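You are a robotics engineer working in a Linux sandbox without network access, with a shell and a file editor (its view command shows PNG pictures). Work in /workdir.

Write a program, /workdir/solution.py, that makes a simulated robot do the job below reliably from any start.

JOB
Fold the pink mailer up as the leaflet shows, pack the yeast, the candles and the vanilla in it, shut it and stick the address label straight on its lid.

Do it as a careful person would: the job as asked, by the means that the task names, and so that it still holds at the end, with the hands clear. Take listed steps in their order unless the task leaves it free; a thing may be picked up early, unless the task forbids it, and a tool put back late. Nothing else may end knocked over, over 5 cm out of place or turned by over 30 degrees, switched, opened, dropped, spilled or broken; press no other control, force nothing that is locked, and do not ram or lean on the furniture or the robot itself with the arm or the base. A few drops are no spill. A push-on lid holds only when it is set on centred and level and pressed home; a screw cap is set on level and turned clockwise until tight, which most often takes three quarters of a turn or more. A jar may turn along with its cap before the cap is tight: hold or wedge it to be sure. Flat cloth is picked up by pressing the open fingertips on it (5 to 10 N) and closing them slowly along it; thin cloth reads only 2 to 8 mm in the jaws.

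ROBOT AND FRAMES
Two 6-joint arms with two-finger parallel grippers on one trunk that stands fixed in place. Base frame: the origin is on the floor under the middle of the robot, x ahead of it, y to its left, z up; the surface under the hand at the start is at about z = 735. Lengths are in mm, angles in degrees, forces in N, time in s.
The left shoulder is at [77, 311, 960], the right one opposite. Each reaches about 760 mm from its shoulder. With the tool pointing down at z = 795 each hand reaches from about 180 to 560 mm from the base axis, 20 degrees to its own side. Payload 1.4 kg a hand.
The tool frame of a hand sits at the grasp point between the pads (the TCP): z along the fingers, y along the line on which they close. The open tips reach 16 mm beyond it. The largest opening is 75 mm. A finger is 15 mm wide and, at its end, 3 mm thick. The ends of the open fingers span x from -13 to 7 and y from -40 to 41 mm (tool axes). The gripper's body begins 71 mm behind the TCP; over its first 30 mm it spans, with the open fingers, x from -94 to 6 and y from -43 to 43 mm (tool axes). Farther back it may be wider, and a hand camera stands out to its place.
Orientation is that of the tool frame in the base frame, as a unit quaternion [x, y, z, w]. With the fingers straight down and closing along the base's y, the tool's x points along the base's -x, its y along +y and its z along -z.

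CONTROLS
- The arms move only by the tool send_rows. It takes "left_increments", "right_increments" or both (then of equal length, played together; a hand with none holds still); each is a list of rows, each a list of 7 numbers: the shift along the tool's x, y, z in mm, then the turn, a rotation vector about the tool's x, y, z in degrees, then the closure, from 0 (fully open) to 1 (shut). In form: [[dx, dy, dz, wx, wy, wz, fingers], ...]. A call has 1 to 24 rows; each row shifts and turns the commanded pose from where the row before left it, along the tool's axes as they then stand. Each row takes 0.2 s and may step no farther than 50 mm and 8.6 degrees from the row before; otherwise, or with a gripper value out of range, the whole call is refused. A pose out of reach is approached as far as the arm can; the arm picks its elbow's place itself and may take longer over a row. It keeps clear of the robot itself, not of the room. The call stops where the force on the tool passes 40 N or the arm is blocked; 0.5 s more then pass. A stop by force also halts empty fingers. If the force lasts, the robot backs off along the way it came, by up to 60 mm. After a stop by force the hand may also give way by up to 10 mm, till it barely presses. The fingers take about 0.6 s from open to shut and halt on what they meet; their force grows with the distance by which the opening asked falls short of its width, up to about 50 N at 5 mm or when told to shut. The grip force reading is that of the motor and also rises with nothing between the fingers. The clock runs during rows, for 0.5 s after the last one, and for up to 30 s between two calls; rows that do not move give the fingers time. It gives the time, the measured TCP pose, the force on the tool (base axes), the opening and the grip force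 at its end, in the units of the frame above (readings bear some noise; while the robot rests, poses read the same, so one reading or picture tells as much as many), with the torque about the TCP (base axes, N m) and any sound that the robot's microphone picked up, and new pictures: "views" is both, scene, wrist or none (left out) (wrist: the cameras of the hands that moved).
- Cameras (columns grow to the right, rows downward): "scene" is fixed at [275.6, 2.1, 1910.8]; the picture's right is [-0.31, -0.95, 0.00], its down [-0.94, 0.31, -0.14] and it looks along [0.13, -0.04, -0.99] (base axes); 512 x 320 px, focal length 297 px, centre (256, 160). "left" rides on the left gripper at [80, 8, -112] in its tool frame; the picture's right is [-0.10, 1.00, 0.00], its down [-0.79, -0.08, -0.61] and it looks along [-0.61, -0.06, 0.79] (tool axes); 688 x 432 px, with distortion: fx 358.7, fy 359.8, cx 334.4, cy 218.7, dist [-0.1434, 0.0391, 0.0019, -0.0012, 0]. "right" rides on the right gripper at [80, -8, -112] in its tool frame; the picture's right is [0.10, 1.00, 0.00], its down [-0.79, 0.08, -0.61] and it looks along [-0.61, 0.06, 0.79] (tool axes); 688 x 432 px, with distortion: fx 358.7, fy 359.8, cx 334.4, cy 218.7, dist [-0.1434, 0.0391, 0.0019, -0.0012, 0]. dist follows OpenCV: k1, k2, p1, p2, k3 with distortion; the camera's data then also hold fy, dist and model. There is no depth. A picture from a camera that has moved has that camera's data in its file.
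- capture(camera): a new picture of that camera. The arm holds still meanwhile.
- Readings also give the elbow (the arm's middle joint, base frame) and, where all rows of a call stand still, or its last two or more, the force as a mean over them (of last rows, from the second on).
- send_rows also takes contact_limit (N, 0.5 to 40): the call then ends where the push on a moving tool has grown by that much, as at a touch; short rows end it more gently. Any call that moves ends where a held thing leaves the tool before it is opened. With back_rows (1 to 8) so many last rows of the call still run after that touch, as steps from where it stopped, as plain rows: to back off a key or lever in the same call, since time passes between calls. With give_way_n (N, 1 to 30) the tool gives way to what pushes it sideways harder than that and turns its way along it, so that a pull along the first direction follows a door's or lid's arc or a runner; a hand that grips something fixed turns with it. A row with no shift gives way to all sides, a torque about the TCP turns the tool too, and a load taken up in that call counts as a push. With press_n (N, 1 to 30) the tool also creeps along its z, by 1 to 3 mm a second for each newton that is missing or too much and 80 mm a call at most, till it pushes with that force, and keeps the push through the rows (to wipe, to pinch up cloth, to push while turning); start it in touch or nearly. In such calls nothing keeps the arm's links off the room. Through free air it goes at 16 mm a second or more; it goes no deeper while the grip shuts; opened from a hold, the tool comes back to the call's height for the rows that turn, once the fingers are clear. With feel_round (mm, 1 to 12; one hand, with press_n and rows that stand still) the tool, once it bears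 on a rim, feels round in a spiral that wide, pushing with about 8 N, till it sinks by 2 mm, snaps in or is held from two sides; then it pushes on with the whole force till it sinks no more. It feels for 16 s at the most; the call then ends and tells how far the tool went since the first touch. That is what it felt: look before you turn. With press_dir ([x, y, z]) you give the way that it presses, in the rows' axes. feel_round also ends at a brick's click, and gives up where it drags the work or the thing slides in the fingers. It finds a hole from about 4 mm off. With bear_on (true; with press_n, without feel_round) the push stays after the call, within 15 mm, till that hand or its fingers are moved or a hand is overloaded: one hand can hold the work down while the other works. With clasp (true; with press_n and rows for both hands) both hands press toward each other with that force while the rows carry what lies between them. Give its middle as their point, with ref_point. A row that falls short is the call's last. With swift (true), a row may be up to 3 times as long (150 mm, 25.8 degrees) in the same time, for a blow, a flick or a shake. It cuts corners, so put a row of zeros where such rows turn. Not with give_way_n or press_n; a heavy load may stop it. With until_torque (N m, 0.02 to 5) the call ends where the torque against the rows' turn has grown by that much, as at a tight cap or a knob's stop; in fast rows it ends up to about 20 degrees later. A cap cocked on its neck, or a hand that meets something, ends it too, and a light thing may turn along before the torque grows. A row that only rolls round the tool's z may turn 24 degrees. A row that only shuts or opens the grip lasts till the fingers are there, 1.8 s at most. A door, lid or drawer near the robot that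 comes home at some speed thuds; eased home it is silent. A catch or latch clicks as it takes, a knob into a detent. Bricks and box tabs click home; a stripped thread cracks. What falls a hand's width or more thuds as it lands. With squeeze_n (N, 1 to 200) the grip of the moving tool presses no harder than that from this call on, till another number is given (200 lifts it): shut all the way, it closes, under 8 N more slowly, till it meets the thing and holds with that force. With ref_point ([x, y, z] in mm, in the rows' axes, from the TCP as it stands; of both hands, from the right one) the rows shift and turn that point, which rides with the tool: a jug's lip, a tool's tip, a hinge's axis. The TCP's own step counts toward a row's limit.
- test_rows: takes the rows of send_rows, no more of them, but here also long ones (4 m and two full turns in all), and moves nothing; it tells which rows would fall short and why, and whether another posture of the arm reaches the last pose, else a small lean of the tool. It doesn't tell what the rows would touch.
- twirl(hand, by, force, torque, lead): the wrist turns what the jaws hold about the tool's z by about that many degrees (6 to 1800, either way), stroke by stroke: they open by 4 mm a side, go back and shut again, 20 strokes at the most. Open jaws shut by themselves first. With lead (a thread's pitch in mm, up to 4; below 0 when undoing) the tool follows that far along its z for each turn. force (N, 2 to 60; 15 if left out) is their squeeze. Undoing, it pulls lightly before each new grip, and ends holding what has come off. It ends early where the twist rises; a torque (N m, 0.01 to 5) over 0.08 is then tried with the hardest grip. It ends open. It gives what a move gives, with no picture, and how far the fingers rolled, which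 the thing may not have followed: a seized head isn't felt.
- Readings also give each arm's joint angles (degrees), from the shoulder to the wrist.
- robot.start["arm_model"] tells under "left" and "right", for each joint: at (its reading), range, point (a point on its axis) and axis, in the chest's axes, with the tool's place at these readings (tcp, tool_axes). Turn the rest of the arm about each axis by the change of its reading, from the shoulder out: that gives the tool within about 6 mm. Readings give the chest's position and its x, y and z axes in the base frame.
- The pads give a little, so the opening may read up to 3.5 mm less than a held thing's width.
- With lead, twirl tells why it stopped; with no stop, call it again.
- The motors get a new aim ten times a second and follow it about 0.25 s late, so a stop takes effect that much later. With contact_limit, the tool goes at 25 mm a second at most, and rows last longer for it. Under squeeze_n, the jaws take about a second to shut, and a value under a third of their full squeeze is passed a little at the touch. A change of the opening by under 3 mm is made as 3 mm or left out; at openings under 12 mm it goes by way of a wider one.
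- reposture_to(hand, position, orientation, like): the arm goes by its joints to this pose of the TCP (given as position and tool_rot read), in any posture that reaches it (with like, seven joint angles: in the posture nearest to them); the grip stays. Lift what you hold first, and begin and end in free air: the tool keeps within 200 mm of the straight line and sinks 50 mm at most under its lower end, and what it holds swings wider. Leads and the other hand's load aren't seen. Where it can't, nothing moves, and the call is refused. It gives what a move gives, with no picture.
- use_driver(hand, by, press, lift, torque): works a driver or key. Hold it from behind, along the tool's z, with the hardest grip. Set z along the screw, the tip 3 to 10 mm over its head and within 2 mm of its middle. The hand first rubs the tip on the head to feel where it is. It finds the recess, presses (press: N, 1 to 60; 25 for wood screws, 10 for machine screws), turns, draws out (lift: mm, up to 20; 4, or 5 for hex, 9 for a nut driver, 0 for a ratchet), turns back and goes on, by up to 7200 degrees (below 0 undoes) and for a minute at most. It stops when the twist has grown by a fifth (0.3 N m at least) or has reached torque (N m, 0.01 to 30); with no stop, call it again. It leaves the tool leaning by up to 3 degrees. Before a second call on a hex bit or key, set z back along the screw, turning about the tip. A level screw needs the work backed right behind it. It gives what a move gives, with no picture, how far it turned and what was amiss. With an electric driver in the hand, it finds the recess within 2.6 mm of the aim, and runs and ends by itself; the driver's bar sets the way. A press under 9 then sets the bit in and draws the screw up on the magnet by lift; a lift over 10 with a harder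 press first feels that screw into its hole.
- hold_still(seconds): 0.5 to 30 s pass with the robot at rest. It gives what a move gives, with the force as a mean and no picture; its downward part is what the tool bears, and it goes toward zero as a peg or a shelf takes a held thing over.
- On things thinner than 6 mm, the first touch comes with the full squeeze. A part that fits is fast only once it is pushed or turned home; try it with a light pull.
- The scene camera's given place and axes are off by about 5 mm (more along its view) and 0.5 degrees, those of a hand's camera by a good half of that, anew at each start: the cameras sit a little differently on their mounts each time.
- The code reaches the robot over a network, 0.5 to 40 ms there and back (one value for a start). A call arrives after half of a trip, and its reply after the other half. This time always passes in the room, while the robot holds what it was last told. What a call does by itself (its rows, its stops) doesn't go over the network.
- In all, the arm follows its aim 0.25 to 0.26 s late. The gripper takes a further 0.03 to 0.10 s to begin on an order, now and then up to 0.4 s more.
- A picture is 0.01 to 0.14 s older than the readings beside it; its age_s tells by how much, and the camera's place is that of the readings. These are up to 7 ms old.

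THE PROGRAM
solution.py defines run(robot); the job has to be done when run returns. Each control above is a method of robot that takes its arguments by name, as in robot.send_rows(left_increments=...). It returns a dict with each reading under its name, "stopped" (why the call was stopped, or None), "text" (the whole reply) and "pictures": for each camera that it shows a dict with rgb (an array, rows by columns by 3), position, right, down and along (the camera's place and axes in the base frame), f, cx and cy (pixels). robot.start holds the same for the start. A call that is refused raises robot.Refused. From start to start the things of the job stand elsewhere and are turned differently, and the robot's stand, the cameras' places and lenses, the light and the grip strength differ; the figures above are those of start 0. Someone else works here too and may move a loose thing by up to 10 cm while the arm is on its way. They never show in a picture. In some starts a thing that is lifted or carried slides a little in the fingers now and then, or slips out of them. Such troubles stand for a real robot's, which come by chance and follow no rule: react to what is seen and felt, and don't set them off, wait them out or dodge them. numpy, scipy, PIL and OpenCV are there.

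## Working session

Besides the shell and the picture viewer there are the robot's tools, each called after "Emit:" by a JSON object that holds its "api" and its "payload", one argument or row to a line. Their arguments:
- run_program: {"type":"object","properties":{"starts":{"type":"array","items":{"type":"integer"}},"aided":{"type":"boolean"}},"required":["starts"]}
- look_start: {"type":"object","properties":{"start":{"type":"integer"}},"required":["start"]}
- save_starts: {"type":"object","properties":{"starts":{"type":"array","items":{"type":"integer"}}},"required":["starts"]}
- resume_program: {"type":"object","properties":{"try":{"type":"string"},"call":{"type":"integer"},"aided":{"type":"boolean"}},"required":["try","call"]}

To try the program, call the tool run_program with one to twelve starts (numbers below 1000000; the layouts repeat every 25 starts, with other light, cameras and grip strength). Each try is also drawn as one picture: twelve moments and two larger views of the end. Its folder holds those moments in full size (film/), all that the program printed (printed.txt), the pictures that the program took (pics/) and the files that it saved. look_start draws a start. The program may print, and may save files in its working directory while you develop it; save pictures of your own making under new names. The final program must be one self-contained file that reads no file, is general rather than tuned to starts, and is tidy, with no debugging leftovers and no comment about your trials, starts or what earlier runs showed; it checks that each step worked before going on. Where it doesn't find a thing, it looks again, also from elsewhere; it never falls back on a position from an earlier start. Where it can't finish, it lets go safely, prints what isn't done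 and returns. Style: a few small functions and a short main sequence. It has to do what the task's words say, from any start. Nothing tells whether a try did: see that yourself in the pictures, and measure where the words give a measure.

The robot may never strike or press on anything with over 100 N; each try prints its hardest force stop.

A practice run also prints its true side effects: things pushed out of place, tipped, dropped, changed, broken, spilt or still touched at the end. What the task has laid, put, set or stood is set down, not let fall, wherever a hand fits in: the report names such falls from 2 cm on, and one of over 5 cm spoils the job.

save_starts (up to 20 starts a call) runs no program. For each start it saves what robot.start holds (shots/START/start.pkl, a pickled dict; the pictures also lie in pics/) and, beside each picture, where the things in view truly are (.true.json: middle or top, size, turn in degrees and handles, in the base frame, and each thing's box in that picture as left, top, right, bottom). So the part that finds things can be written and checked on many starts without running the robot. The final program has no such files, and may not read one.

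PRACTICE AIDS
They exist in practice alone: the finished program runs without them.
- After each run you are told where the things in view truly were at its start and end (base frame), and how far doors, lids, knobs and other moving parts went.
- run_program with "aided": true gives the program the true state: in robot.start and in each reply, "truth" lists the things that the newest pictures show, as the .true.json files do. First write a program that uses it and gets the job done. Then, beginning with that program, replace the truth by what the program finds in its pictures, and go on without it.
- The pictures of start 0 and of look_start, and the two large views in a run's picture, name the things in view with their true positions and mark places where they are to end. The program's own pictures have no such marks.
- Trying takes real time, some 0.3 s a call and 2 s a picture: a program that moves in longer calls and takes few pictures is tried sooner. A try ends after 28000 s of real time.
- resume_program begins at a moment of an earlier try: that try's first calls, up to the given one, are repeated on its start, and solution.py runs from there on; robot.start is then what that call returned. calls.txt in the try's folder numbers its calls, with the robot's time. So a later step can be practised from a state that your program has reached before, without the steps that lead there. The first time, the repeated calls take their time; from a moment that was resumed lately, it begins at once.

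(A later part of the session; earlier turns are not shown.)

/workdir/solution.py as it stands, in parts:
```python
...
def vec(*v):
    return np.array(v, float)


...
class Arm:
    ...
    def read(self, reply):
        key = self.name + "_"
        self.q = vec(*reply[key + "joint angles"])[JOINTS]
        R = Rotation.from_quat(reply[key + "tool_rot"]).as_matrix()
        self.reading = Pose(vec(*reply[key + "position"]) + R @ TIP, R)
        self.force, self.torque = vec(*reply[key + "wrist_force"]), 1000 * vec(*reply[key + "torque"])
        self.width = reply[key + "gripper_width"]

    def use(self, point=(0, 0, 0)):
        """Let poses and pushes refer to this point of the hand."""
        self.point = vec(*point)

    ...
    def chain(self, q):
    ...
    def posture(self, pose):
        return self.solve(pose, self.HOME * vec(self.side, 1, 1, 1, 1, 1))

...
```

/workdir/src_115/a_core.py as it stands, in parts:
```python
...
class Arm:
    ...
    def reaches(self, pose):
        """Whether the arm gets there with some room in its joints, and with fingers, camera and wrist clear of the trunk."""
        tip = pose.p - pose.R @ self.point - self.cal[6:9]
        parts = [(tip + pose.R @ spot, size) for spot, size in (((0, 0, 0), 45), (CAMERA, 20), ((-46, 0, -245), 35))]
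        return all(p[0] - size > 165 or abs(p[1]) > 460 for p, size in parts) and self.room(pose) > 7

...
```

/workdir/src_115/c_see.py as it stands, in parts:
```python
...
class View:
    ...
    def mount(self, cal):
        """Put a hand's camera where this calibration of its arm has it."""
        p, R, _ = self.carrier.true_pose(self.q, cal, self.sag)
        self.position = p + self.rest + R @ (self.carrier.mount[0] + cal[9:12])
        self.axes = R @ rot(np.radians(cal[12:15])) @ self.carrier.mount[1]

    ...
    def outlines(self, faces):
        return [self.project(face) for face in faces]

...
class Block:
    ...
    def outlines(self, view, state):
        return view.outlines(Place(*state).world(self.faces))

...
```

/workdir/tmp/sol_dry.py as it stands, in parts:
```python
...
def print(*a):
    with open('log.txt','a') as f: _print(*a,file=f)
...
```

```bash
cd /workdir && cat src/c_see.py
```

```text
# ---- Finding things in pictures ----


def corners(xs, ys, zs):
    return np.array([(x, y, z) for x in xs for y in ys for z in zs], float)


def hulls(arm):
    """Point clouds whose convex hulls cover an arm: its fingers, palm, camera, wrist and two long links."""
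    p, R, _ = arm.pose
    gap = arm.width / 2
    hand_parts = [corners((-100, 8), (-49, 49), (-68, -100)), corners((-80, -8), (-36, 36), (-100, -260)), corners((0, 100), (-26, 26), (-112, -152))]
    for side in (1, -1):
        finger = np.vstack([corners((-11, 8), (gap - 4, gap + 7), (4,)), corners((-100, 8), (gap - 4, gap + 32), (-68,))])
        hand_parts.append(finger * vec(1, side, 1))
    joints, cube = arm.chain(arm.q + arm.cal[:6])[2] + arm.cal[6:9], corners(*[(-48, 48)] * 3)
    links = [np.vstack([a + cube, b + cube]) for a, b in zip(joints[1:5], joints[2:6])]
    return [p + (part - arm.point) @ R.T for part in hand_parts] + links


class View:
    """An undistorted picture: how much each pixel looks like each colour, and which pixels the arms leave free."""

    def __init__(self, picture, arms, carrier=None):
        self.lens = np.array([[picture["f"], 0, picture["cx"]], [0, picture.get("fy", picture["f"]), picture["cy"]], [0, 0, 1]])
        rgb = cv2.undistort(np.asarray(picture["rgb"], np.float32), self.lens, vec(*picture.get("dist", [0] * 5)))
        r, g, b = cv2.split(cv2.GaussianBlur(rgb, (0, 0), 0.7))
        self.light = total = r + g + b + 60
        matt = np.minimum(total, 450)  # brightness beyond this is mostly glare, which has no colour
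        rosy, warm, self.shade = (r + b - 2 * g) / matt, (r - b) / matt, np.log(total)
        self.tints = {
            "pink": np.minimum(rosy / 0.06 - 1, 2 - (g - b) / total / 0.03),
            "yellow": (warm - 0.165) / 0.1,
            "blue": (-0.012 - warm) / 0.05,
            "green": np.minimum(-0.085 - rosy, 0.24 - (r - b) / total) / 0.07,
            "white": (total / cv2.dilate(total, np.ones((81, 81))) - 0.66) / 0.25,
        }
        self.tints["pale"] = -self.tints["pink"]
        self.position, self.axes = picture["position"], np.stack([picture[k] for k in ("right", "down", "along")], 1)
        self.carrier = carrier
        if carrier:
            self.q, self.sag = carrier.q, carrier.sag(carrier.q, carrier.push)
            self.rest = carrier.reading.p - carrier.chain(carrier.q)[0]
            self.mount(carrier.cal)
        parts = [part for arm in arms for part in hulls(arm) if ((part - self.position) @ self.axes[:, 2]).min() > 20]
        self.free = 1 - fill(total.shape, self.outlines(parts))

    def mount(self, cal):
        """Put a hand's camera where this calibration of its arm has it."""
        p, R, _ = self.carrier.true_pose(self.q, cal, self.sag)
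        self.position = p + self.rest + R @ (self.carrier.mount[0] + cal[9:12])
        self.axes = R @ rot(np.radians(cal[12:15])) @ self.carrier.mount[1]

    def project(self, points):
        pixels = (points - self.position) @ self.axes
        return pixels[:, :2] / np.maximum(pixels[:, 2:], 20) * self.lens.diagonal()[:2] + self.lens[:2, 2]

    def outlines(self, faces):
        return [self.project(face) for face in faces]

    def evidence(self, colour):
        return np.clip(self.tints[colour], -1, 1) * self.free

    def from_above(self, image, corner, step, size):
        """The image laid on the level plane through corner, with x along its rows; also the map from pixels to it."""
        H = self.lens @ self.axes.T @ np.stack([step * X, step * Y, corner - self.position], 1)
        return cv2.warpPerspective(image, H, (size, size), flags=cv2.INTER_LINEAR | cv2.WARP_INVERSE_MAP), np.linalg.inv(H)

    def edges(self, outlines, colour, reach):
        """Find the colour's edge near points of a silhouette: their weights on its corners, normals, edge pixels and count."""
        points, blends, normals, first = np.vstack(outlines), [], [], 0
        for outline in outlines:
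            for i, j in zip(range(len(outline)), np.roll(range(len(outline)), -1)):
                (du, dv), length = outline[j] - outline[i], norm(outline[j] - outline[i])
                shares = np.arange(3, min(length, 2000) - 2, 3) / max(length, 1)
                blend = np.zeros((len(shares), len(points)))
                blend[:, first + i], blend[:, first + j] = 1 - shares, shares
                normal = vec(dv, -du) / max(length, 1)
                blends.append(blend)
                normals += [normal * np.sign(normal @ (outline[i] - outline.mean(0)))] * len(shares)
            first += len(outline)
        blends, normals = np.vstack(blends), np.reshape(normals, (-1, 2))

        def profile(image, offsets):
            u, v = ((blends @ points)[:, None] + normals[:, None] * offsets[:, None]).T
            return map_coordinates(image, [v, u], order=1).T

        covered = profile(fill(self.free.shape, outlines), vec(2, 4)).max(1) > 0.1
        shown = ~covered & (profile(self.free, vec(-3, 0, 3)).min(1) > 0.9)
        blends, normals, offsets = blends[shown], normals[shown], np.arange(-reach - 3, reach + 3.1)
        tint, free = (np.lib.stride_tricks.sliding_window_view(profile(m, offsets), 7, 1) for m in (self.tints[colour], self.free))
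        inner, outer = tint[..., :2].mean(2), tint[..., 5:].mean(2)
        drop = (tint[..., 2] - tint[..., 4]) * (inner > 0) * (outer < 0) * (free.min(2) > 0.9)
        best = np.arange(len(drop)), (drop * np.exp(-(offsets[3:-3] / reach) ** 2)).argmax(1)
        seen = drop[best] > 0.25
        filled = np.clip((tint[best] - outer[best][:, None]) / np.maximum(inner - outer, 0.1)[best][:, None], 0, 1)
        offset = offsets[best[1]] + filled.sum(1) - 0.5
        return blends[seen], normals[seen], (blends @ points + normals * offset[:, None])[seen], len(seen)


def paint(image, outline, value):
    cv2.fillConvexPoly(image, cv2.convexHull(np.int32(np.clip(outline, -5e3, 5e3) * 16)), value, shift=4)


def fill(shape, outlines):
    mask = np.zeros(shape, np.float32)
    for outline in outlines:
        paint(mask, outline, 1)
    return mask


class Block:
    """A cuboid of one colour. Its state is x, y and the heading of its length."""

    def __init__(self, colour, length, width, bottom, top):
        self.colour, self.length, self.width, self.top, self.state = colour, length, width, top, np.zeros(3)
        points = corners((-length / 2, length / 2), (-width / 2, width / 2), (bottom, top))
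        self.faces = points[np.array([(1, 3, 7, 5), (0, 1, 3, 2), (4, 5, 7, 6), (0, 1, 5, 4), (2, 3, 7, 6)])]

    @property
    def place(self):
        return Place(*self.state[:3])

    def outlines(self, view, state):
        return view.outlines(Place(*state).world(self.faces))

    def footprint(self, state):
        shares = np.linspace(-0.5, 0.5, 7)
        return Place(*state).world(corners(shares * self.length, shares * self.width, (0,)))


class HangingLabel(Block):
    """The label in the fingers. Its state tells where it would come to lie, and goes on with its low end's height, its slope and its twist."""

    def __init__(self):
        self.colour, self.top, self.state = "pale", 92, vec(0, 0, 0, 92, 51, 0)

    def outlines(self, view, state):
        face = corners((0, -85), (-30, 30), (0,))[[0, 1, 3, 2]] @ (turn(X, state[5]) @ turn(Y, state[4])).T
        return view.outlines([Place(*state[:3]).world(face + (48, 0, state[3]))])


class Mailer(Block):
    """The mailer. Its state goes on with the angle of each fold."""

    def __init__(self):
        self.colour, self.top, self.state = "pink", CARD, np.zeros(3 + len(FOLDS))

    def __getitem__(self, name):
        return self.state[3 + FOLDS.index(name)]

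    def __setitem__(self, name, angle):
        self.state[3 + FOLDS.index(name)] = angle

    def footprint(self, state):
        return Place(*state[:3]).world(shadow(tuple(self.state[3:])))

    def shown_faces(self, view, state):
        """The side of each panel that faces a camera."""
        place, folds, faces = Place(*state[:3]), dict(zip(FOLDS, state[3:])), []
        for name, panel in PANELS.items():
            R, t = lift(folds, name)
            shown = CARD * ((place.local(view.position) - t) @ R[:, 2] > 0)
            faces.append(place.world(np.array(panel[3]) @ R.T[:2] + shown * R[:, 2] + t))
        return faces

    def outlines(self, view, state):
        return view.outlines(self.shown_faces(view, state))

    def mismatch(self, view):
        """How badly the present state explains a view: each panel should be pink, and of one shade."""
        labels, evidence = np.zeros(view.free.shape, np.uint8), view.evidence("pink")
        faces = sorted(self.shown_faces(view, self.state), key=lambda face: (face[:, 2].max() > TABLE + 12, -norm(face.mean(0) - view.position)))
        for label, outline in enumerate(view.outlines(faces), 1):
            paint(labels, outline, label)
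        inside = (labels > 0) & (evidence > 0)
        means = np.bincount(labels[inside], view.shade[inside]) / np.maximum(np.bincount(labels[inside]), 1)
        return 3 * np.minimum(abs(view.shade[inside] - means[labels[inside]]), 0.5).sum() - evidence[labels > 0].sum()

    def scan(self, views, name, expected):
        """Set one fold to the angle that explains the views best: the expected one, or less."""
        angles, costs = np.arange(expected, -20 if name == "lid" else -2.5, -5), []
        for self[name] in angles:
            costs.append(sum(map(self.mismatch, views)) + 2 * abs(self[name] - expected))
        self[name] = angles[np.argmin(costs)]


def search(view, thing, near, reach, headings, step=3.0):
    """Slide a thing's silhouette over the picture and put it where it matches best; gives that match, up to 1."""
    half = round((reach + 330) / step)
    corner = vec(*near, TABLE + thing.top) - half * step * (X + Y)
    evidence, to_plane = view.from_above(view.evidence(thing.colour), corner, step, 2 * half)
    best, span = -1, round(reach / step)
    for heading in headings:
        state = np.r_[near, heading, thing.state[3:]]
        body = fill(evidence.shape, [cv2.perspectiveTransform(o[None], to_plane)[0] for o in thing.outlines(view, state)])
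        rim = cv2.dilate(body, cv2.getStructuringElement(cv2.MORPH_ELLIPSE, (9, 9))) - body
        u, v, w, h = cv2.boundingRect(np.uint8(body + rim))
        pattern = (body / body.sum() - rim / rim.sum())[v:v + h, u:u + w] / 2
        scores = cv2.matchTemplate(np.pad(evidence, span)[v:v + h + 2 * span, u:u + w + 2 * span], pattern, cv2.TM_CCORR)
        _, score, _, at = cv2.minMaxLoc(scores)
        if score > best:
            best, found = score, np.r_[near + (vec(*at) - span) * step, state[2:]]
    thing.state = found
    return best


def fit(scene, colour, start, spread, reaches, noise=1.0, extra=lambda x: []):
    """Adjust numbers, each expected within its spread, till the outlines that scene gives for them lie on the colour's edges.

    Also gives the share of those outlines that do so in the end.
    """
    x, free = start.copy(), np.nonzero(spread)[0]
    for reach in reaches:
        edges = [view.edges(outlines, colour, reach) for view, outlines in scene(x)]

        def misses(x):
            gaps = [((blends @ np.vstack(outlines) - found) * normals).sum(1) for (_, outlines), (blends, normals, found, _) in zip(scene(x), edges)]
            return np.r_[np.concatenate(gaps) / noise, extra(x), (x - start)[free] / spread[free]]

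        now, count = misses(x), sum(len(edge[0]) for edge in edges)
        J = np.stack([misses(x + 0.01 * e) - now for e in np.eye(len(x))[free]], 1) / 0.01
        step, weights = np.zeros(len(free)), np.ones(len(now))
        for _ in range(8):
            gaps = (now + J @ step)[:count] * noise
            weights[:count] = 1 / (1 + (gaps / max(0.7, reach / 5)) ** 2)
            step = -np.linalg.solve(J.T @ (J * weights[:, None]), J.T @ (now * weights))
        x[free] += step
    return x, (abs(gaps) < 2).sum() / max(30, sum(edge[3] for edge in edges))


def refine(thing, views, spread=(10, 10, 5), reaches=(10, 5, 3, 3)):
    """Fit a thing's silhouette to these views, all but the first of which may be a little askew; gives the share that agrees."""
    n, shifts = len(spread), np.zeros(2 * len(views))

    def scene(x):
        return [(view, [outline + shift for outline in thing.outlines(view, x[:n])]) for view, shift in zip(views, x[n:].reshape(-1, 2))]

    x, share = fit(scene, thing.colour, np.r_[thing.state, shifts], np.r_[spread, 0, 0, shifts[2:] + 1], reaches)
    thing.state = x[:n]
    return share
```

```bash
cd /workdir && python3 - <<'E'
import cv2,numpy as np
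r='runs/116_start268/pics/'
A=[cv2.resize(cv2.imread(r+f+'.png'),(688,432)) for f in ('091_scene','094_left','098_left','101_left')]
cv2.imwrite('tmp/a.png',np.vstack([np.hstack(A[:2]),np.hstack(A[2:])]))
E
ls dev; ls shots | wc -l; sed -n 75,200p src/d2_set.py | grep -n -E "spot\(|find\(" ; grep -n -E "spot\(|find\(|tints|evidence" src/e_pack.py src/f_lid.py src/d2_set.py; cat src/e_pack.py; nproc
```

```text
ba.py
ba2.py
calfit.py
calmodel.py
cams.py
chain.py
cr.py
devtools.py
dry.py
dry2.py
dt.py
dv.py
e1.py
e10.py
e11.py
e12.py
e13.py
e14.py
e15.py
e16.py
e17.py
e18.py
e19.py
e2.py
e20.py
e3.py
e4.py
e5.py
e6.py
e7.py
e8.py
e9.py
ends.py
geo.py
hist.py
kin.py
ko.py
lean.py
lib0.py
lk.py
off.py
st.py
swap.py
ve.py
win.py
146
src/e_pack.py:33:    if not spot(view, carton, before[:2], 30, before[2] + np.arange(-20, 21, 10)):
src/e_pack.py:70:    find(bot, table, carton)
src/e_pack.py:79:    find(bot, table, carton)
src/e_pack.py:82:def free_spot(arm, table, carton, lean):
src/e_pack.py:104:        goal = free_spot(arm, table, carton, lean)
src/d2_set.py:23:    light, bare = (view.from_above(image, vec(100, -550, TABLE), 4, 240)[0][:, :80] for image in (view.light, view.free * (view.tints["pink"] < 0)))
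src/d2_set.py:27:def spot(view, thing, near, reach, headings, spread=(10, 10, 5)):
src/d2_set.py:36:def find(bot, table, thing):
src/d2_set.py:40:    if spot(overview(bot), thing, vec(table.edge + 290, y), 280, headings):
src/d2_set.py:44:        if spot(see_from(bot, arm, target, hand(180, -15, 0), (400, 360)), thing, target[:2], 230, headings):
src/d2_set.py:59:        find(bot, table, thing)


# ---- The cartons ----


LEANS = (35, 20, 5, -10)  # of the hand on a carton; only with the first does it clear the upright lid


def grasp(place, lean):
    """The hand's pose on a carton that lies at place."""
    return place((-5 * lean / 35, 0, 7), hand(180, -lean, 0))


def can_come_at(arm, place, lean):
    p, R, _ = grasp(place, lean)
    return all(arm.reaches(Pose(p + offset, R)) for offset in (0 * Z, 50 * Z, -85 * R[:, 2]))


def way_to_take(arm, carton):
    """The greatest lean with which the hand can come at the carton; its heading is turned to suit."""
    for lean in LEANS:
        for heading in wrap(carton.state[2], 180) + vec(0, 180):
            if can_come_at(arm, Place(*carton.state[:2], heading), lean):
                carton.state[2] = heading
                return lean


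def take(bot, arm, carton, lean):
    """Look at a carton from close by, grip it gently across its width and lift it; gives whether that worked."""
    before = carton.state
    postures = [grasp(carton.place, other).R for other in sorted(LEANS, key=lambda other: abs(other - lean))]
    view = first(see_from(bot, arm, carton.place.world(10 * Z), R, (260, 235)) for R in postures + [hand(180, -29, 0), DOWN])
    if not spot(view, carton, before[:2], 30, before[2] + np.arange(-20, 21, 10)):
        return False
    cart(bot, carton, 'seen')
    pose = grasp(carton.place, lean)
    arm.grip = 1 - (carton.width + 18) / 75
    bot.land(arm, Pose(pose.p + 6 * Z, pose.R), 26 * Z)
    bot.go(arm, pose, step=2)
    bot.jaws(arm, 0, rows=6, squeeze_n=8)
    bot.go(arm, Pose(pose.p + 12 * Z, pose.R), step=6)
    cart(bot, carton, 'lifted')
    if holds(arm, carton):
        bot.go(arm, Pose(pose.p + 36 * Z, pose.R), step=12)
    return holds(arm, carton)


def holds(arm, carton):
    return abs(arm.width + 1 - carton.width) < 5


def put(bot, arm, carton, pose, back):
    """Set the carton down, coming from pose + back, and leave the same way; gives whether it was still in the hand."""
    for away in (back, 10 * unit(back)):
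        bot.go(arm, Pose(pose.p + away, pose.R), step=20)
        arm.sync()
    bot.go(arm, pose, step=4)
    held = holds(arm, carton)
    bot.jaws(arm, carton.width + 5, squeeze_n=200)
    bot.go(arm, Pose(pose.p + 20 * unit(back), pose.R), step=8)
    bot.go(arm, Pose(pose.p + back, pose.R))
    cart(bot, carton, 'put')
    return held


def relook(bot, table, carton):
    """Leave a carton that was missed or lost, and find it anew."""
    bot.jaws(bot.left, carton.width + 12, squeeze_n=200)
    rise(bot, bot.left, 130)
    find(bot, table, carton)


def draw_nearer(bot, table, carton):
    """Slide a carton that is too far off to be gripped toward the left hand's side, by a fingertip on its top."""
    toward = vec(*unit(vec(400, 280) - carton.state[:2]), 0)
    paths = [carton.state + np.outer((0, 25, 50, 75), turn(Z, off) @ toward) for off in (0, 25, -25, 50, -50)]
    path = max(paths, key=lambda path: min(20, *(table.gap(carton, state) for state in path[1:])))
    drag(bot, table, carton, {bot.left: carton.top * Z}, path, 5)
    find(bot, table, carton)


def free_spot(arm, table, carton, lean):
    """Where beside the folding place a hand with this lean can put a carton, to take it next with as much lean as may be."""
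    spots = corners(table.edge + np.arange(65, 430, 10), table.station[1] + vec(325, 350, 375, 400), (0,))
    spots = [state for state in sorted(spots, key=lambda state: state[0] + 3 * state[1]) if table.gap(carton, state) > 24]
    for next_lean in LEANS[:max(1, LEANS.index(lean))]:
        for state in spots:
            if can_come_at(arm, Place(*state - 15 * X), next_lean) and can_come_at(arm, Place(*state), lean):
                return state
    raise Failed(f"there is no room to move the {carton.colour} carton aside")


def set_aside(bot, table, carton):
    """See to it that a carton lies beside the folding place, in a way that lets the fully leaning hand take it."""
    arm = bot.left
    for _ in range(8):
        lean = way_to_take(arm, carton)
        clear = min(carton.footprint(carton.state)[:, 1].min() - 290, carton.place.world(-190 * X)[1] - 215) > table.station[1]
        if lean == LEANS[0] and clear:
            return
        if lean is None:
            draw_nearer(bot, table, carton)
            continue
        goal = free_spot(arm, table, carton, lean)
        print('move', carton.colour, carton.state, lean, goal)
        pose = grasp(Place(*goal), lean)
        with tolerating():
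            if take(bot, arm, carton, lean):
                bot.travel(arm, Pose(pose.p + 36 * Z, pose.R))
                if holds(arm, carton) and put(bot, arm, carton, pose, 36 * Z):
                    carton.state = goal
                    rise(bot, arm, 100)
                    continue
        relook(bot, table, carton)
    raise Failed(f"the {carton.colour} carton could not be moved aside")


def clear_station(bot, table):
    for carton in sorted(table.cartons.values(), key=lambda carton: -carton.state[1]):
        set_aside(bot, table, carton)
    withdraw(bot, bot.left)


def bring_in(bot, arm, box, carton, y, tilt):
    """Set the held carton down in the box at y, the hand leaning away from the side wall by tilt; gives whether it got there."""
    lean, edge = turn(X, tilt), np.sign(tilt) * carton.width / 2 * Y
    pose = box(vec(-1, y, CARD) - edge + lean @ (edge + 7 * Z), lean @ hand(180, -35, 0))
    back = 100 * box.axes @ lean @ Z
    low, high = (box((3, 215, z), hand(180, -35, 0)) for z in (45, 110))
    with tolerating():
        bot.travel(arm, low)
        if not holds(arm, carton):
            return False
        bot.go(arm, high, Pose(pose.p + back, pose.R), step=25)
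        arrived = holds(arm, carton) and put(bot, arm, carton, pose, back)
        bot.go(arm, high)
        return arrived
    if holds(arm, carton):
        rise(bot, arm, 110)
        bot.go(arm, high, low, step=25)
        home = grasp(carton.place, 35)
        bot.travel(arm, Pose(home.p + 36 * Z, home.R))
        put(bot, arm, carton, home, 36 * Z)
    return False


def stow(bot, table, carton, y, tilt):
    arm, box = bot.left, table.box
    for _ in range(5):
        if way_to_take(arm, carton) != LEANS[0]:
            set_aside(bot, table, carton)
        with tolerating():
            if take(bot, arm, carton, 35) and bring_in(bot, arm, box.place, carton, y, tilt):
                return
        relook(bot, table, carton)
        look(bot, box)
        if (abs(box.place.local(carton.place.origin))[:2] < (55, 88)).all():
            return
    raise Failed(f"the {carton.colour} carton could not be put into the box")


def pack(bot, table):
    for name, y, tilt in (("yeast", 57, 23), ("candles", -54, -23), ("vanilla", -1.5, 0)):
        stow(bot, table, table.cartons[name], y, tilt)
    rise(bot, bot.left)
    look(bot, table.box)
2
```

View /workdir/tmp/a.png

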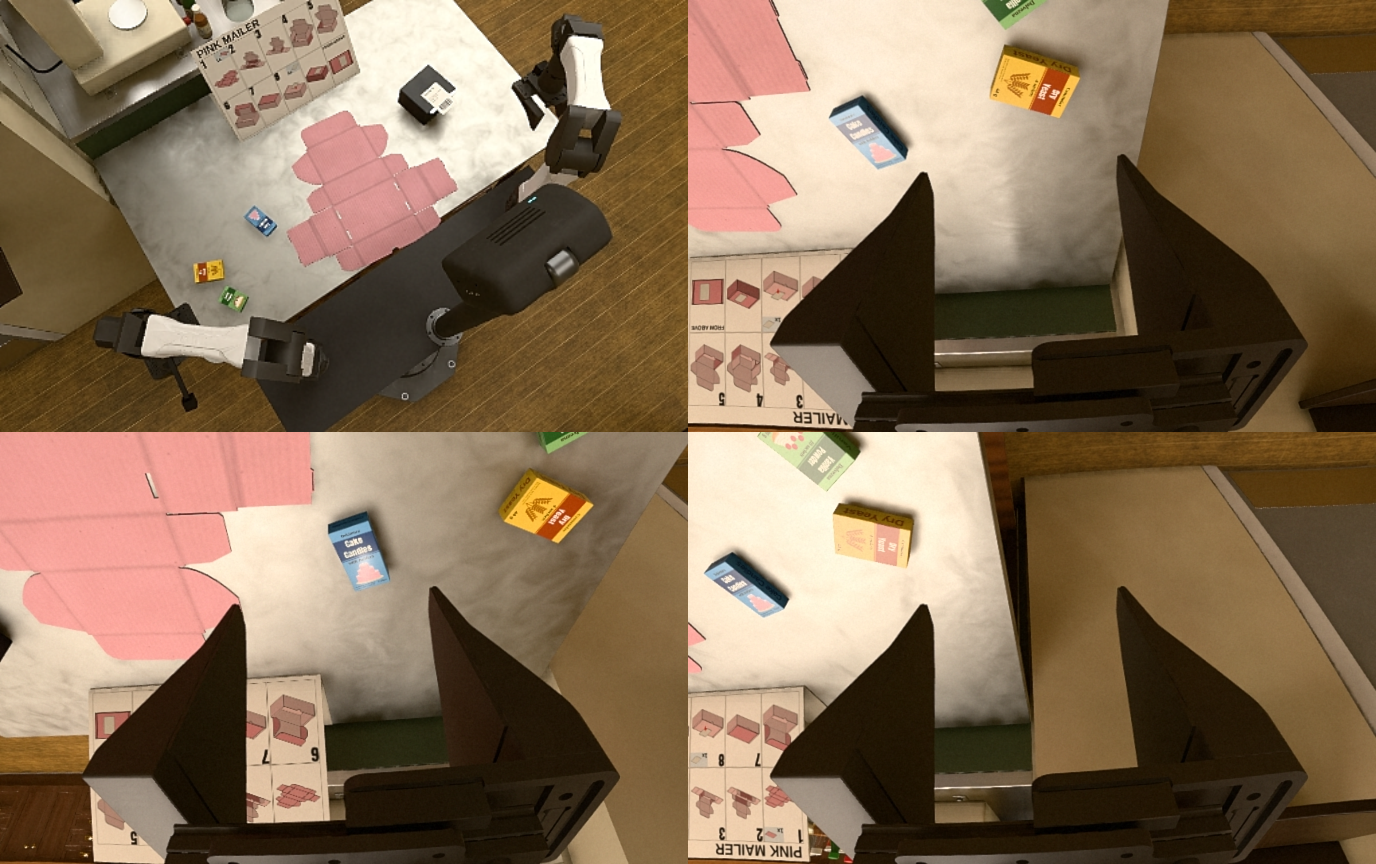

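```bash
cd /workdir && cat dev/lib0.py | head -60; echo ------; cat dev/e19.py | head -50; echo -----; head -70 dev/dry2.py; ls shots | tr '\n' ' '; grep -n "class Bot" -A150 src/a_core.py
```

```text
import numpy as np, cv2, math
from scipy.spatial.transform import Rotation as Rot, Slerp
np.set_printoptions(precision=1, suppress=True, linewidth=200)
def unit(v):
    v=np.asarray(v,float); return v/np.linalg.norm(v)
def frame(z,y=None,x=None):
    z=unit(z)
    if y is not None:
        y=unit(np.asarray(y,float)-z*np.dot(z,y)); x=np.cross(y,z)
    else:
        x=unit(np.asarray(x,float)-z*np.dot(z,x)); y=np.cross(z,x)
    return np.stack([x,y,z],1)
def rz(a): return Rot.from_euler('z',a,degrees=True).as_matrix()
def ry(a): return Rot.from_euler('y',a,degrees=True).as_matrix()
def rx(a): return Rot.from_euler('x',a,degrees=True).as_matrix()
DOWN=frame([0,0,-1],[0,1,0])
class Bot:
    def __init__(s,robot):
        s.r=robot; s.last=robot.start
        s.cmd={h:s.pose(h) for h in('left','right')}
        s.grip={'left':0.,'right':0.}
    def pose(s,h):
        return np.array(s.last[h+'_position'],float),Rot.from_quat(s.last[h+'_tool_rot']).as_matrix()
    def rows(s,h,p,R,n,g):
        p0,R0=s.cmd[h]; rv=Rot.from_matrix(R0.T@R).as_rotvec(); out=[]
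        for i in range(n):
            Ri=R0@Rot.from_rotvec(rv*i/n).as_matrix()
            out.append([*map(float,Ri.T@(p-p0)/n),*map(float,np.degrees(rv)/n),g])
        return out
    def go(s,h,p,R=None,g=None,step=40,**k):
        p=np.array(p,float); p0,R0=s.cmd[h]
        R=R0 if R is None else R
        if g is not None: s.grip[h]=g
        n=max(1,math.ceil(np.linalg.norm(p-p0)/step),math.ceil(np.degrees(Rot.from_matrix(R0.T@R).magnitude())/8))
        rows=s.rows(h,p,R,n,s.grip[h])
        for i in range(0,n,24):
            s.last=s.r.send_rows(**{h+'_increments':rows[i:i+24]},**k)
            if s.last['stopped']: break
        s.cmd[h]=(p,R)
        pm,Rm=s.pose(h)
        print(h,'cmd',p,'err',pm-p,np.degrees(Rot.from_matrix(Rm@R.T).as_rotvec()),'F',s.last[h+'_wrist_force'],'J',s.last[h+'_joint angles'],s.last['stopped'])
        return s.last
------
def run(robot):
    b=devbot(robot,17,resume='069_start17'); L,R=b.arms; QUIET.append(1)
    M=mail(b)
    let_go(b,L,45,50); b.travel(L,M.toward(L)((-60,250,200),hand(150,-30,35)))
    shut_lid(b,R,mail(b))
    b.wait(20); show(b,R,mail(b),'end')
-----
"""whole-sequence dry run without vision: python3 dev/dry2.py LAYOUT.. (env DX,DY,DH shift the box at each look)"""
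import sys,pickle,os,json,numpy as np
W='/workdir/tmp/dry/'+sys.argv[1]; os.makedirs(W,exist_ok=True); os.chdir(W)
geo={}; exec(open('/workdir/dev/geo.py').read(),geo)
KNOWN=[('raise the front wall','hands'),('stick on the label','feeder'),]*('ALL' not in os.environ)
def one(s):
    open('log.txt','w').close()
    G={}; exec(compile(open('/workdir/tmp/sol_dry.py').read(),'solution.py','exec'),G); D=G['D']; vec=G['vec']
    st=pickle.load(open('/workdir/shots/%d/start.pkl'%s,'rb')); st.pop('truth',None); T={}
    for c in ['scene','right','left']:
        for t in json.load(open(f'/workdir/shots/{s}/pics/000_{c}.true.json'))['things']: T[t['name']]=t
    arms=[G['Arm'](n,st) for n in('left','right')]; v0=G['View'](st['pictures']['scene'],arms); warn={}
    def flag(k,v):
        f=sys._getframe(); names=[]
        while f: names.append(f.f_code.co_name); f=f.f_back
        who=[n for n in names if n not in('flag','send','play','go','travel','send_rows','land','follow','jaws','<listcomp>','<dictcomp>','check','command','see_from','<lambda>')][0]
        k=(D['step'],who,k); warn[k]=min(v,warn.get(k,1e9))
    class Fake:
        t=0; start=st
        def step(s,dt):
            s.t+=dt; b=D['bot']; r=dict(time_s=s.t,stopped=None,text='heard: click' if D['step'].startswith('lock') and np.linalg.norm(b.left.push+b.right.push)>29 else '',pictures={})
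            for a in b.arms:
                q=a.q_aim; p,R=a.chain(q)[:2]; k=a.name+'_'
                r.update({k+'joint angles':list(np.insert(q,2,0)),k+'tool_rot':G['Rotation'].from_matrix(R).as_quat(),k+'position':p-R@G['TIP'],k+'wrist_force':[0,0,0],k+'torque':[0,0,0],k+'gripper_width':round(max(9 if D['step'].startswith('lock') else 2.5,75*(1-a.grip)),1)})
            return r
        def send_rows(s,**k): return s.step(.5+.2*len(k.get('left_increments') or k['right_increments']))
        def hold_still(s,seconds): return s.step(seconds)
    pics=[0]
    def see(b,arm=None): pics[0]+=1; return v0
    def search(view,th,*a):
        if not th.state.any(): t=T[G['NAMES'].get(th.colour,'pink mailer')]; th.state=np.r_[*t['centre'][:2],G['wrap'](t['yaw']+90),th.state[3:]]
        return 1
    def look(b,box,loose=()):
        for a in b.arms*int(bool(loose) or box['front']>45):
            if not G['lookout'](b,a,box): flag('no lookout '+a.name,0)
        pics[0]+=1
        if D['step'] in('crease the left wall','crease the front wall') and not D.get(D['step']): D[D['step']]=1; box.state[:3]=D['table'].station+[float(os.environ.get(k,0)) for k in('DX','DY','DH')]
        return box.place
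    def adj(a,v,b):
        G['print']('views',len(v))
        if 'CAL' in os.environ:
            a.cal=pickle.load(open('/workdir/tmp/cals.pkl','rb'))[int(os.environ['CAL'])][int(a.side<0)].copy()
        return 1
    sp=G['spot']; G['spot']=lambda v,t,n,r,h,*a:(t.state.__setitem__(slice(3),[*n,h[1]]) or True) if t.colour=='pale' else r!=15 and sp(v,t,n,r,h); G['keep']=lambda *a:0
    cr=G['crease']; G['crease']=lambda *a,**k:[cr(*a,**k),True][1]
    G.update(locate=lambda *a:1,see=see,search=search,look=look,refine=lambda *a,**k:1,adjust=adj,holds=lambda *a:True)
    cmd=G['Arm'].steer; last={}
    def command(a,*args):
        out=cmd(a,*args); q=a.q_aim; m=np.minimum(q-a.limits[:,0],a.limits[:,1]-q)
        if m.min()<5: flag('%s J%d'%(a.name[0],m.argmin()),m.min())
        w=round(75*(1-a.grip)/5)*5; P=geo['handpts'](G['Pose'](out.p+out.R@G['TIP'],out.R),w,a.side); near=P[abs(P[:,1])<300,0]
        if len(near) and near.min()<172: flag(a.name[0]+' keepout',near.min())
        p,R,_=a.true_pose(q); P=np.vstack([geo['handpts'](G['Pose'](p,R),w,a.side),geo['armpts'](a,q)]); last[a.side]=P[::3]; tb=D['table']
        if len(last)==2:
            d=G['cdist'](*last.values()).min()
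            if d<20: flag('hands',d)
        if tb.feeder.state.any():
            L=tb.feeder.place.local(P); d=np.linalg.norm(np.maximum(abs(L-[0,0,37.5])-[59,60,37.5],0),axis=1).min()
            if d<10: flag('feeder',d)
            if d<10 and 'V' in os.environ: print(D['step'],'tip',tb.box.place.local(p).round(),'pt',tb.box.place.local(P[np.linalg.norm(np.maximum(abs(L-[0,0,37.5])-[59,60,37.5],0),axis=1).argmin()]).round(),'feeder',tb.feeder.state,d)
        d=(tb.edge+495+(P[:,2]-735)*.55-P[:,0]).min()
        if tb.edge and d<20: flag('leaflet',d)
        if 'travel' in [sys._getframe(i).f_code.co_name for i in(1,2)] or 'let_go' in [sys._getframe(i).f_code.co_name for i in range(4,9)] and p[2]>735+100:
            if tb.box.state.any():
                L=tb.box.place.local(P); F=dict(zip(G['FOLDS'],tb.box.state[3:]))
                if (abs(L[:,1])<280).any():
                    d={n:geo['pdist'](L,F,n).min() for n in G['PANELS']}; n=min(d,key=d.get)
                    if d[n]<14: flag('%s %s'%(a.name[0],n),d[n]); 'V' in os.environ and print(D['step'],n,d[n].round(),'tip',tb.box.place.local(p).round(),'pt',L[geo['pdist'](L,F,n).argmin()].round(),[c.state for c in tb.cartons.values()])
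        return out
    G['Arm'].steer=command; G['_print']=lambda *a,**k:print(*a,**k) if k else None
0 1 10 1000 1001 1002 1003 1004 1005 1006 1007 1008 1009 1010 1011 1012 1013 1014 1015 1016 1017 1018 1019 1020 1021 1022 1023 1024 1025 1026 1027 1028 1029 1030 1031 1032 1033 1034 1035 1036 1037 1038 1039 1040 1041 1042 1043 1044 1045 1046 1047 1048 1049 1050 1051 1052 1053 1054 1055 1056 1057 1058 1059 1060 1061 1062 1063 1064 1065 1066 1067 1068 1069 1070 1071 1072 1073 1074 1075 1076 1077 1078 1079 1080 1081 1082 1083 1084 1085 1086 1087 1088 1089 1090 1091 1092 1093 1094 1095 1096 1097 1098 1099 11 1110 1112 112 1135 1137 1160 1162 1185 1187 12 1212 1237 1262 1287 13 1312 1337 1362 1387 14 1412 1437 1462 1487 15 16 17 18 19 2 20 21 22 23 24 3 4 5 6 7 8 9 262:class Bot:
263-    """Both arms, moved in true base coordinates."""
264-
265-    def __init__(self, robot):
266-        self.robot, self.last, self.clicks = robot, robot.start, 0
267-        self.left, self.right = self.arms = Arm("left", robot.start), Arm("right", robot.start)
268-        self.scene_camera = robot.start["pictures"]["scene"]["position"]
269-
270-    @property
271-    def origin(self):
272-        """Where the robot stands, in the frame in which the scene camera sees things."""
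273-        return (self.left.cal[6:9] + self.right.cal[6:9]) / 2
274-
275-    def note(self, reply):
276-        self.last = reply
277-        self.clicks += sum(line.count("click") for line in reply["text"].split("\n") if line.startswith("heard"))
278-        for arm in self.arms:
279-            arm.read(reply)
280-            for line in re.findall(arm.name + " hand out of reach.*", reply["text"]):
281-                short = re.findall(r"short by ([\d.]+) mm and ([\d.]+)", line) or [(10, 0)]
282-                arm.adrift += 1 + max(float(mm) + 3 * float(degrees) for mm, degrees in short) + ADRIFT * ("would meet" in line)
283-
284-    def send(self, targets, **options):
285-        """Send lists of commands, one for each arm and all of one length. A grip that merely shifts does not end it."""
286-        count, done = len(next(iter(targets.values()))), 0
287-        for _ in range(count + 5):
288-            rows, index = {arm.name + "_increments": [] for arm in targets}, []
289-            for i in range(done, count):
290-                n = max(len(between(arm.sent, steps[i], 49, 8.5)) for arm, steps in targets.items())
291-                if len(index) + n > 24:
292-                    break
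293-                index += [i] * n
294-                for arm, steps in targets.items():
295-                    rows[arm.name + "_increments"] += map(arm.row, between(arm.sent, steps[i], 49, 8.5, n))
296-            self.note(self.robot.send_rows(**rows, **options))
297-            stop, done = self.last["stopped"], index[-1] + 1
298-            if stop:
299-                if "held thing left" not in stop:
300-                    break
301-                done = index[int(re.search(r"row (\d+)", stop)[1]) - 1]
302-                targets = {arm: targets.get(arm, [arm.sent] * count) for arm in self.arms}
303-                for arm in self.arms:
304-                    arm.sent = arm.tcp(arm.q)
305-            if done == count or any(arm.adrift > ADRIFT for arm in targets):
306-                return
307-        for arm in self.arms:
308-            arm.rebase()
309-            arm.busy |= arm in targets
310-        raise Failed(stop)
311-
312-    def play(self, paths, **options):
313-        """Take each hand through its list of poses."""
314-        before = {arm: (arm.q_aim, arm.push) for arm in paths}
315-        try:
316-            targets = {arm: [arm.command(pose) for pose in poses] for arm, poses in paths.items()}
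317-        except Failed:
318-            for arm in paths:
319-                arm.q_aim, arm.push = before[arm]
320-            raise
321-        for arm in paths:
322-            arm.busy = True
323-        self.send(targets, **options)
324-        for arm in paths:
325-            if arm.adrift > ADRIFT:
326-                arm.recover()
327-                raise Failed(f"the {arm.name} hand fell short")
328-
329-    def path(self, arm, poses, step):
330-        out, at = [], arm.aim
331-        for pose in poses:
332-            out += between(at, pose, step, min(6.0, step))
333-            at = pose
334-        return out
335-
336-    def go(self, arm, *poses, step=35, grip=None, **options):
337-        if grip is not None:
338-            arm.grip = grip
339-        self.play({arm: self.path(arm, poses, step)}, **options)
340-
341-    def travel(self, arm, pose, grip=None):
342-        """Take a raised hand to pose by turning its joints evenly, never dipping on the way."""
343-        goal, miss = arm.posture(pose)
344-        if miss > 3:
345-            raise Failed(f"the {arm.name} hand does not reach {pose.p.round()}")
346-        if grip is not None:
347-            arm.grip = grip
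348-        arm.bias *= 0
349-        for _ in range(3):
350-            if arm.adrift:
351-                arm.realign()
352-            start, steps = arm.aim.p, []
353-            n = math.ceil(max(0.1, abs(goal - arm.q_aim).max() / 6, norm(pose.p - start) / 38))
354-            for q, floor in zip(np.linspace(arm.q_aim, goal, n + 1)[1:], np.linspace(start[2], pose.p[2], n + 1)[1:]):
355-                p, R, _ = arm.true_pose(q)
356-                p = p + R @ arm.point
357-                raised, miss = arm.solve(Pose(vec(p[0], p[1], max(p[2], floor)), R), q)
358-                steps.append(raised if miss < 1 else q)
359-            self.send({arm: [arm.steer(q) for q in steps]})
360-            if not arm.adrift:
361-                return
362-
363-    def land(self, arm, pose, back=12 * Z):
364-        """Bring a free hand exactly to pose, coming from pose + back."""
365-        near, short = Pose(pose.p + back, pose.R), np.inf
366-        for allowed in (14, 8, 5):
367-            self.play({arm: self.path(arm, [near], 35) + between(near, pose, 14, 6)})
368-            miss = arm.pose.p - pose.p
369-            short = min(short, miss @ unit(back))
370-            if short > allowed:
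371-                raise Failed(f"the {arm.name} hand came down on something")
372-            arm.sync()
373-            if norm(miss) < 1.5:
374-                break
375-
376-    def follow(self, arm, *poses, step=8):
377-        """Go through poses one by one, making up for the load met on the way."""
378-        for pose in poses:
379-            self.go(arm, pose, step=step)
380-            arm.sync()
381-
382-    def jaws(self, arm, opening, rows=3, **options):
383-        arm.grip = 1 - opening / 75
384-        self.send({arm: [arm.sent] * rows}, **options)
385-
386-    def wait(self, seconds):
387-        self.note(self.robot.hold_still(seconds=seconds))
388-
389-
390-def hand(camera, ahead=0, outward=0):
391-    """Tool axes: fingers down with the camera at that bearing, then the wrist leant so many degrees toward x and y."""
392-    return rot(np.radians([-outward, ahead, 0])) @ frame(-Z, turn(Z, camera) @ X)
393-
394-
395-class Place:
396-    """A frame on the table; with side -1 its y is mirrored, so that one recipe serves both sides."""
397-
398-    def __init__(self, x, y, heading, side=1):
399-        self.origin, self.heading, self.side = vec(x, y, TABLE), heading, side
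400-        self.axes = turn(Z, heading) * vec(1, side, 1)
401-
402-    def toward(self, arm):
403-        return Place(*self.origin[:2], self.heading, arm.side)
404-
405-    def world(self, p):
406-        return self.origin + np.asarray(p, float) @ self.axes.T
407-
408-    def local(self, p):
409-        return (p - self.origin) @ self.axes
410-
411-    def __call__(self, p, R, f=(0, 0, 0)):
412-        return Pose(self.world(p), self.axes @ R * vec(1, self.side, 1), self.axes @ f)
```

Emit:
{"api": "save_starts", "payload": {
  "starts": [268]
}}

```text
shots/268: start.pkl, pics/000_scene.true.json, pics/000_right.true.json, pics/000_left.true.json
```

```bash
cd /workdir && cat > tmp/park.py <<'E'
import pickle,json,cv2,numpy as np,sys
G={}; exec(open('/workdir/solution.py').read(),G); vec=G['vec']
def pic(f):
    c={k:(np.array(v) if isinstance(v,list) else v) for k,v in json.load(open(f[:-4]+'.json')).items()}; c['rgb']=cv2.imread(f)[...,::-1]; return c
def setq(a,q):
    p,R=a.chain(q)[:2]; k=a.name+'_'; a.q_aim=q
    a.read({'time_s':0,k+'joint angles':list(np.insert(q,2,0)),k+'tool_rot':G['Rotation'].from_matrix(R).as_quat(),k+'position':p-R@G['TIP'],k+'wrist_force':[0,0,0],k+'torque':[0,0,0],k+'gripper_width':75})
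def park(a,x=200,y=490):
    a.use(); q,m=a.posture(G['Pose'](vec(x,a.side*y,G['TABLE']+240),G['DOWN'])); setq(a,q); return m
def load(s):
    st=pickle.load(open('/workdir/shots/%d/start.pkl'%s,'rb')); T={}
    for c in ['scene','right','left']:
        for t in json.load(open(f'/workdir/shots/{s}/pics/000_{c}.true.json'))['things']: T[t['name']]=t
    return st,[G['Arm'](n,st) for n in('left','right')],T
E
python3 - <<'E'
exec(open('tmp/park.py').read())
st,arms,T=load(268)
for a in arms: park(a)
P=pic('runs/116_start268/pics/091_scene.png'); ims=[]
for dx in (0,10,20):
    arms[0].cal[6]=0; park(arms[0],200+dx)
    v=G['View'](P,arms); tb=G['Table'](); e=G['front_edge'](v); th=tb.cartons['vanilla']
    s=G['search'](v,th,vec(e+290,220),280,range(-90,90,10)); r=G['refine'](th,[v],(10,10,5),(5,5,3,3)); print(dx,e,s,r,th.state)
    im=P['rgb'][...,::-1].copy(); im[...,2][v.free<.5]=200; ims.append(cv2.resize(im[150:300,60:260],None,fx=2,fy=2))
v.free[:]=1
s=G['search'](v,th,vec(e+290,220),280,range(-90,90,10)); r=G['refine'](th,[v],(10,10,5),(5,5,3,3)); print('no mask',s,r,th.state, st['pictures']['scene']['position'])
ev=np.uint8((np.clip(v.tints['green'],-1,1)+1)*127); 
cv2.imwrite('tmp/a.png',np.hstack([ims[0],cv2.resize(cv2.cvtColor(ev,8)[150:300,60:260],None,fx=2,fy=2)]))
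E
```

```text
0 204 0.45148926973342896 0.6333333333333333 [327.18501052 377.19497178  31.18192033]
10 204 0.40681546926498413 0.5333333333333333 [327.60465804 377.45499023  31.45568242]
20 204 0.3696025609970093 0.4666666666666667 [327.66945801 377.49693166  31.49311408]
no mask 0.7033900618553162 1.0 [326.86149856 378.20946449  30.59902109] [ -15.4  255.2 2119.9]
```

View /workdir/tmp/a.png

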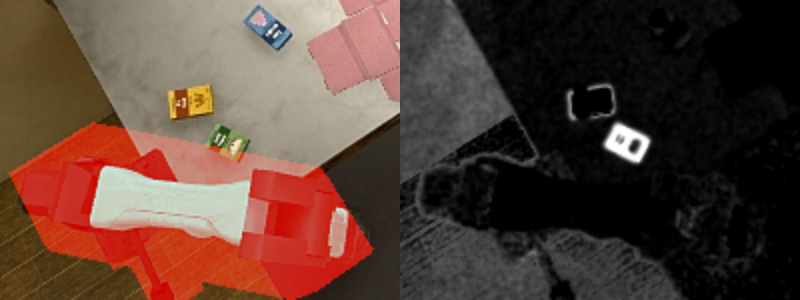

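```bash
cd /workdir && cat > tmp/cover.py <<'E'
exec(open('/workdir/tmp/park.py').read())
import os
geo={}; exec(open('/workdir/dev/geo.py').read(),geo)
S=sorted(int(s) for s in os.listdir('/workdir/shots')); n=0
for s in S:
    st,arms,T=load(s); tb=G['Table'](); cam=st['pictures']['scene']['position']; res={}
    for mode in ('default','left','right'):
        for a in arms:
            park(a)
            if (a.side*cam[1]>480 if mode=='default' else a.name==mode): park(a,240,45)
        v=G['View'](st['pictures']['scene'],arms)
        for name,th in [*tb.cartons.items(),('address label',tb.label)]:
            if name not in T: continue
            t=T[name]; state=np.r_[t['centre'][:2],t['yaw']+90]; m=G['fill'](v.free.shape,th.outlines(v,state))
            res.setdefault(name,{})[mode]=round(float((m*v.free).sum()/max(1,m.sum())),2)
    bad={k:r for k,r in res.items() if r['default']<.97}
    if bad: print(s,s%25,cam.round(),bad)
print(len(S))
# hand views
st,arms,T=load(268)
for a in arms:
  for edge in (180,204,260):
    park(a)
    for x in (250,130):
      for y in (400,200,560,0):
        tgt=vec(edge+x,a.side*y,G['TABLE']); R=G['hand'](180,-15,0); out=None
        for d in (400,360,300):
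            pose=G['Pose'](tgt-R@(a.mount[0]+d*G['SIGHT']),R)
            if pose.p[2]>tgt[2]+60 and a.reaches(pose):
                P=geo['handpts'](pose,75,a.side); out=(d,pose.p.round(),'minx',P[:,0].min().round(),'maxy',abs(P[:,1]).max().round()); break
        if a.side>0: print(edge,x,y,out)
E
python3 tmp/cover.py
```

```text
12 12 [ 102. -166. 1842.] {'address label': {'default': 0.63, 'left': 0.63, 'right': 1.0}}
112 12 [  20. -773. 1474.] {'yeast': {'default': 0.57, 'left': 0.0, 'right': 0.57}, 'candles': {'default': 0.72, 'left': 0.0, 'right': 0.72}, 'vanilla': {'default': 0.01, 'left': 0.0, 'right': 0.01}}
268 18 [ -15.  255. 2120.] {'vanilla': {'default': 0.35, 'left': 1.0, 'right': 0.35}}
1001 1 [  70.  358. 2129.] {'vanilla': {'default': 0.93, 'left': 1.0, 'right': 0.93}}
1093 18 [  30.  265. 2132.] {'vanilla': {'default': 0.7, 'left': 1.0, 'right': 0.7}}
1137 12 [  56. -122. 2256.] {'address label': {'default': 0.43, 'left': 0.43, 'right': 1.0}}
1160 10 [ 242. -472. 1765.] {'address label': {'default': 0.6, 'left': 0.6, 'right': 1.0}}
1187 12 [  -95. -1073.  1625.] {'yeast': {'default': 0.85, 'left': 0.0, 'right': 0.85}, 'candles': {'default': 0.94, 'left': 0.0, 'right': 0.94}, 'vanilla': {'default': 0.0, 'left': 0.0, 'right': 0.0}}
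1387 12 [ 227. -336. 1860.] {'address label': {'default': 0.34, 'left': 0.34, 'right': 1.0}}
147
180 250 400 (400, array([299., 391., 953.]), 'minx', np.float64(173.0), 'maxy', np.float64(454.0))
180 250 200 (400, array([299., 191., 953.]), 'minx', np.float64(173.0), 'maxy', np.float64(254.0))
180 250 560 (400, array([299., 551., 953.]), 'minx', np.float64(173.0), 'maxy', np.float64(614.0))
180 250 0 (400, array([299.,  -9., 953.]), 'minx', np.float64(173.0), 'maxy', np.float64(73.0))
180 130 400 None
180 130 200 None
180 130 560 (400, array([179., 551., 953.]), 'minx', np.float64(53.0), 'maxy', np.float64(614.0))
180 130 0 None
204 250 400 (400, array([323., 391., 953.]), 'minx', np.float64(197.0), 'maxy', np.float64(454.0))
204 250 200 (400, array([323., 191., 953.]), 'minx', np.float64(197.0), 'maxy', np.float64(254.0))
204 250 560 (400, array([323., 551., 953.]), 'minx', np.float64(197.0), 'maxy', np.float64(614.0))
204 250 0 (400, array([323.,  -9., 953.]), 'minx', np.float64(197.0), 'maxy', np.float64(73.0))
204 130 400 None
204 130 200 None
204 130 560 (400, array([203., 551., 953.]), 'minx', np.float64(77.0), 'maxy', np.float64(614.0))
204 130 0 None
260 250 400 (400, array([379., 391., 953.]), 'minx', np.float64(253.0), 'maxy', np.float64(454.0))
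260 250 200 (400, array([379., 191., 953.]), 'minx', np.float64(253.0), 'maxy', np.float64(254.0))
260 250 560 (400, array([379., 551., 953.]), 'minx', np.float64(253.0), 'maxy', np.float64(614.0))
260 250 0 (400, array([379.,  -9., 953.]), 'minx', np.float64(253.0), 'maxy', np.float64(73.0))
260 130 400 (300, array([319., 391., 873.]), 'minx', np.float64(193.0), 'maxy', np.float64(454.0))
260 130 200 (300, array([319., 191., 873.]), 'minx', np.float64(193.0), 'maxy', np.float64(254.0))
260 130 560 (400, array([259., 551., 953.]), 'minx', np.float64(133.0), 'maxy', np.float64(614.0))
260 130 0 (300, array([319.,  -9., 873.]), 'minx', np.float64(193.0), 'maxy', np.float64(73.0))
```

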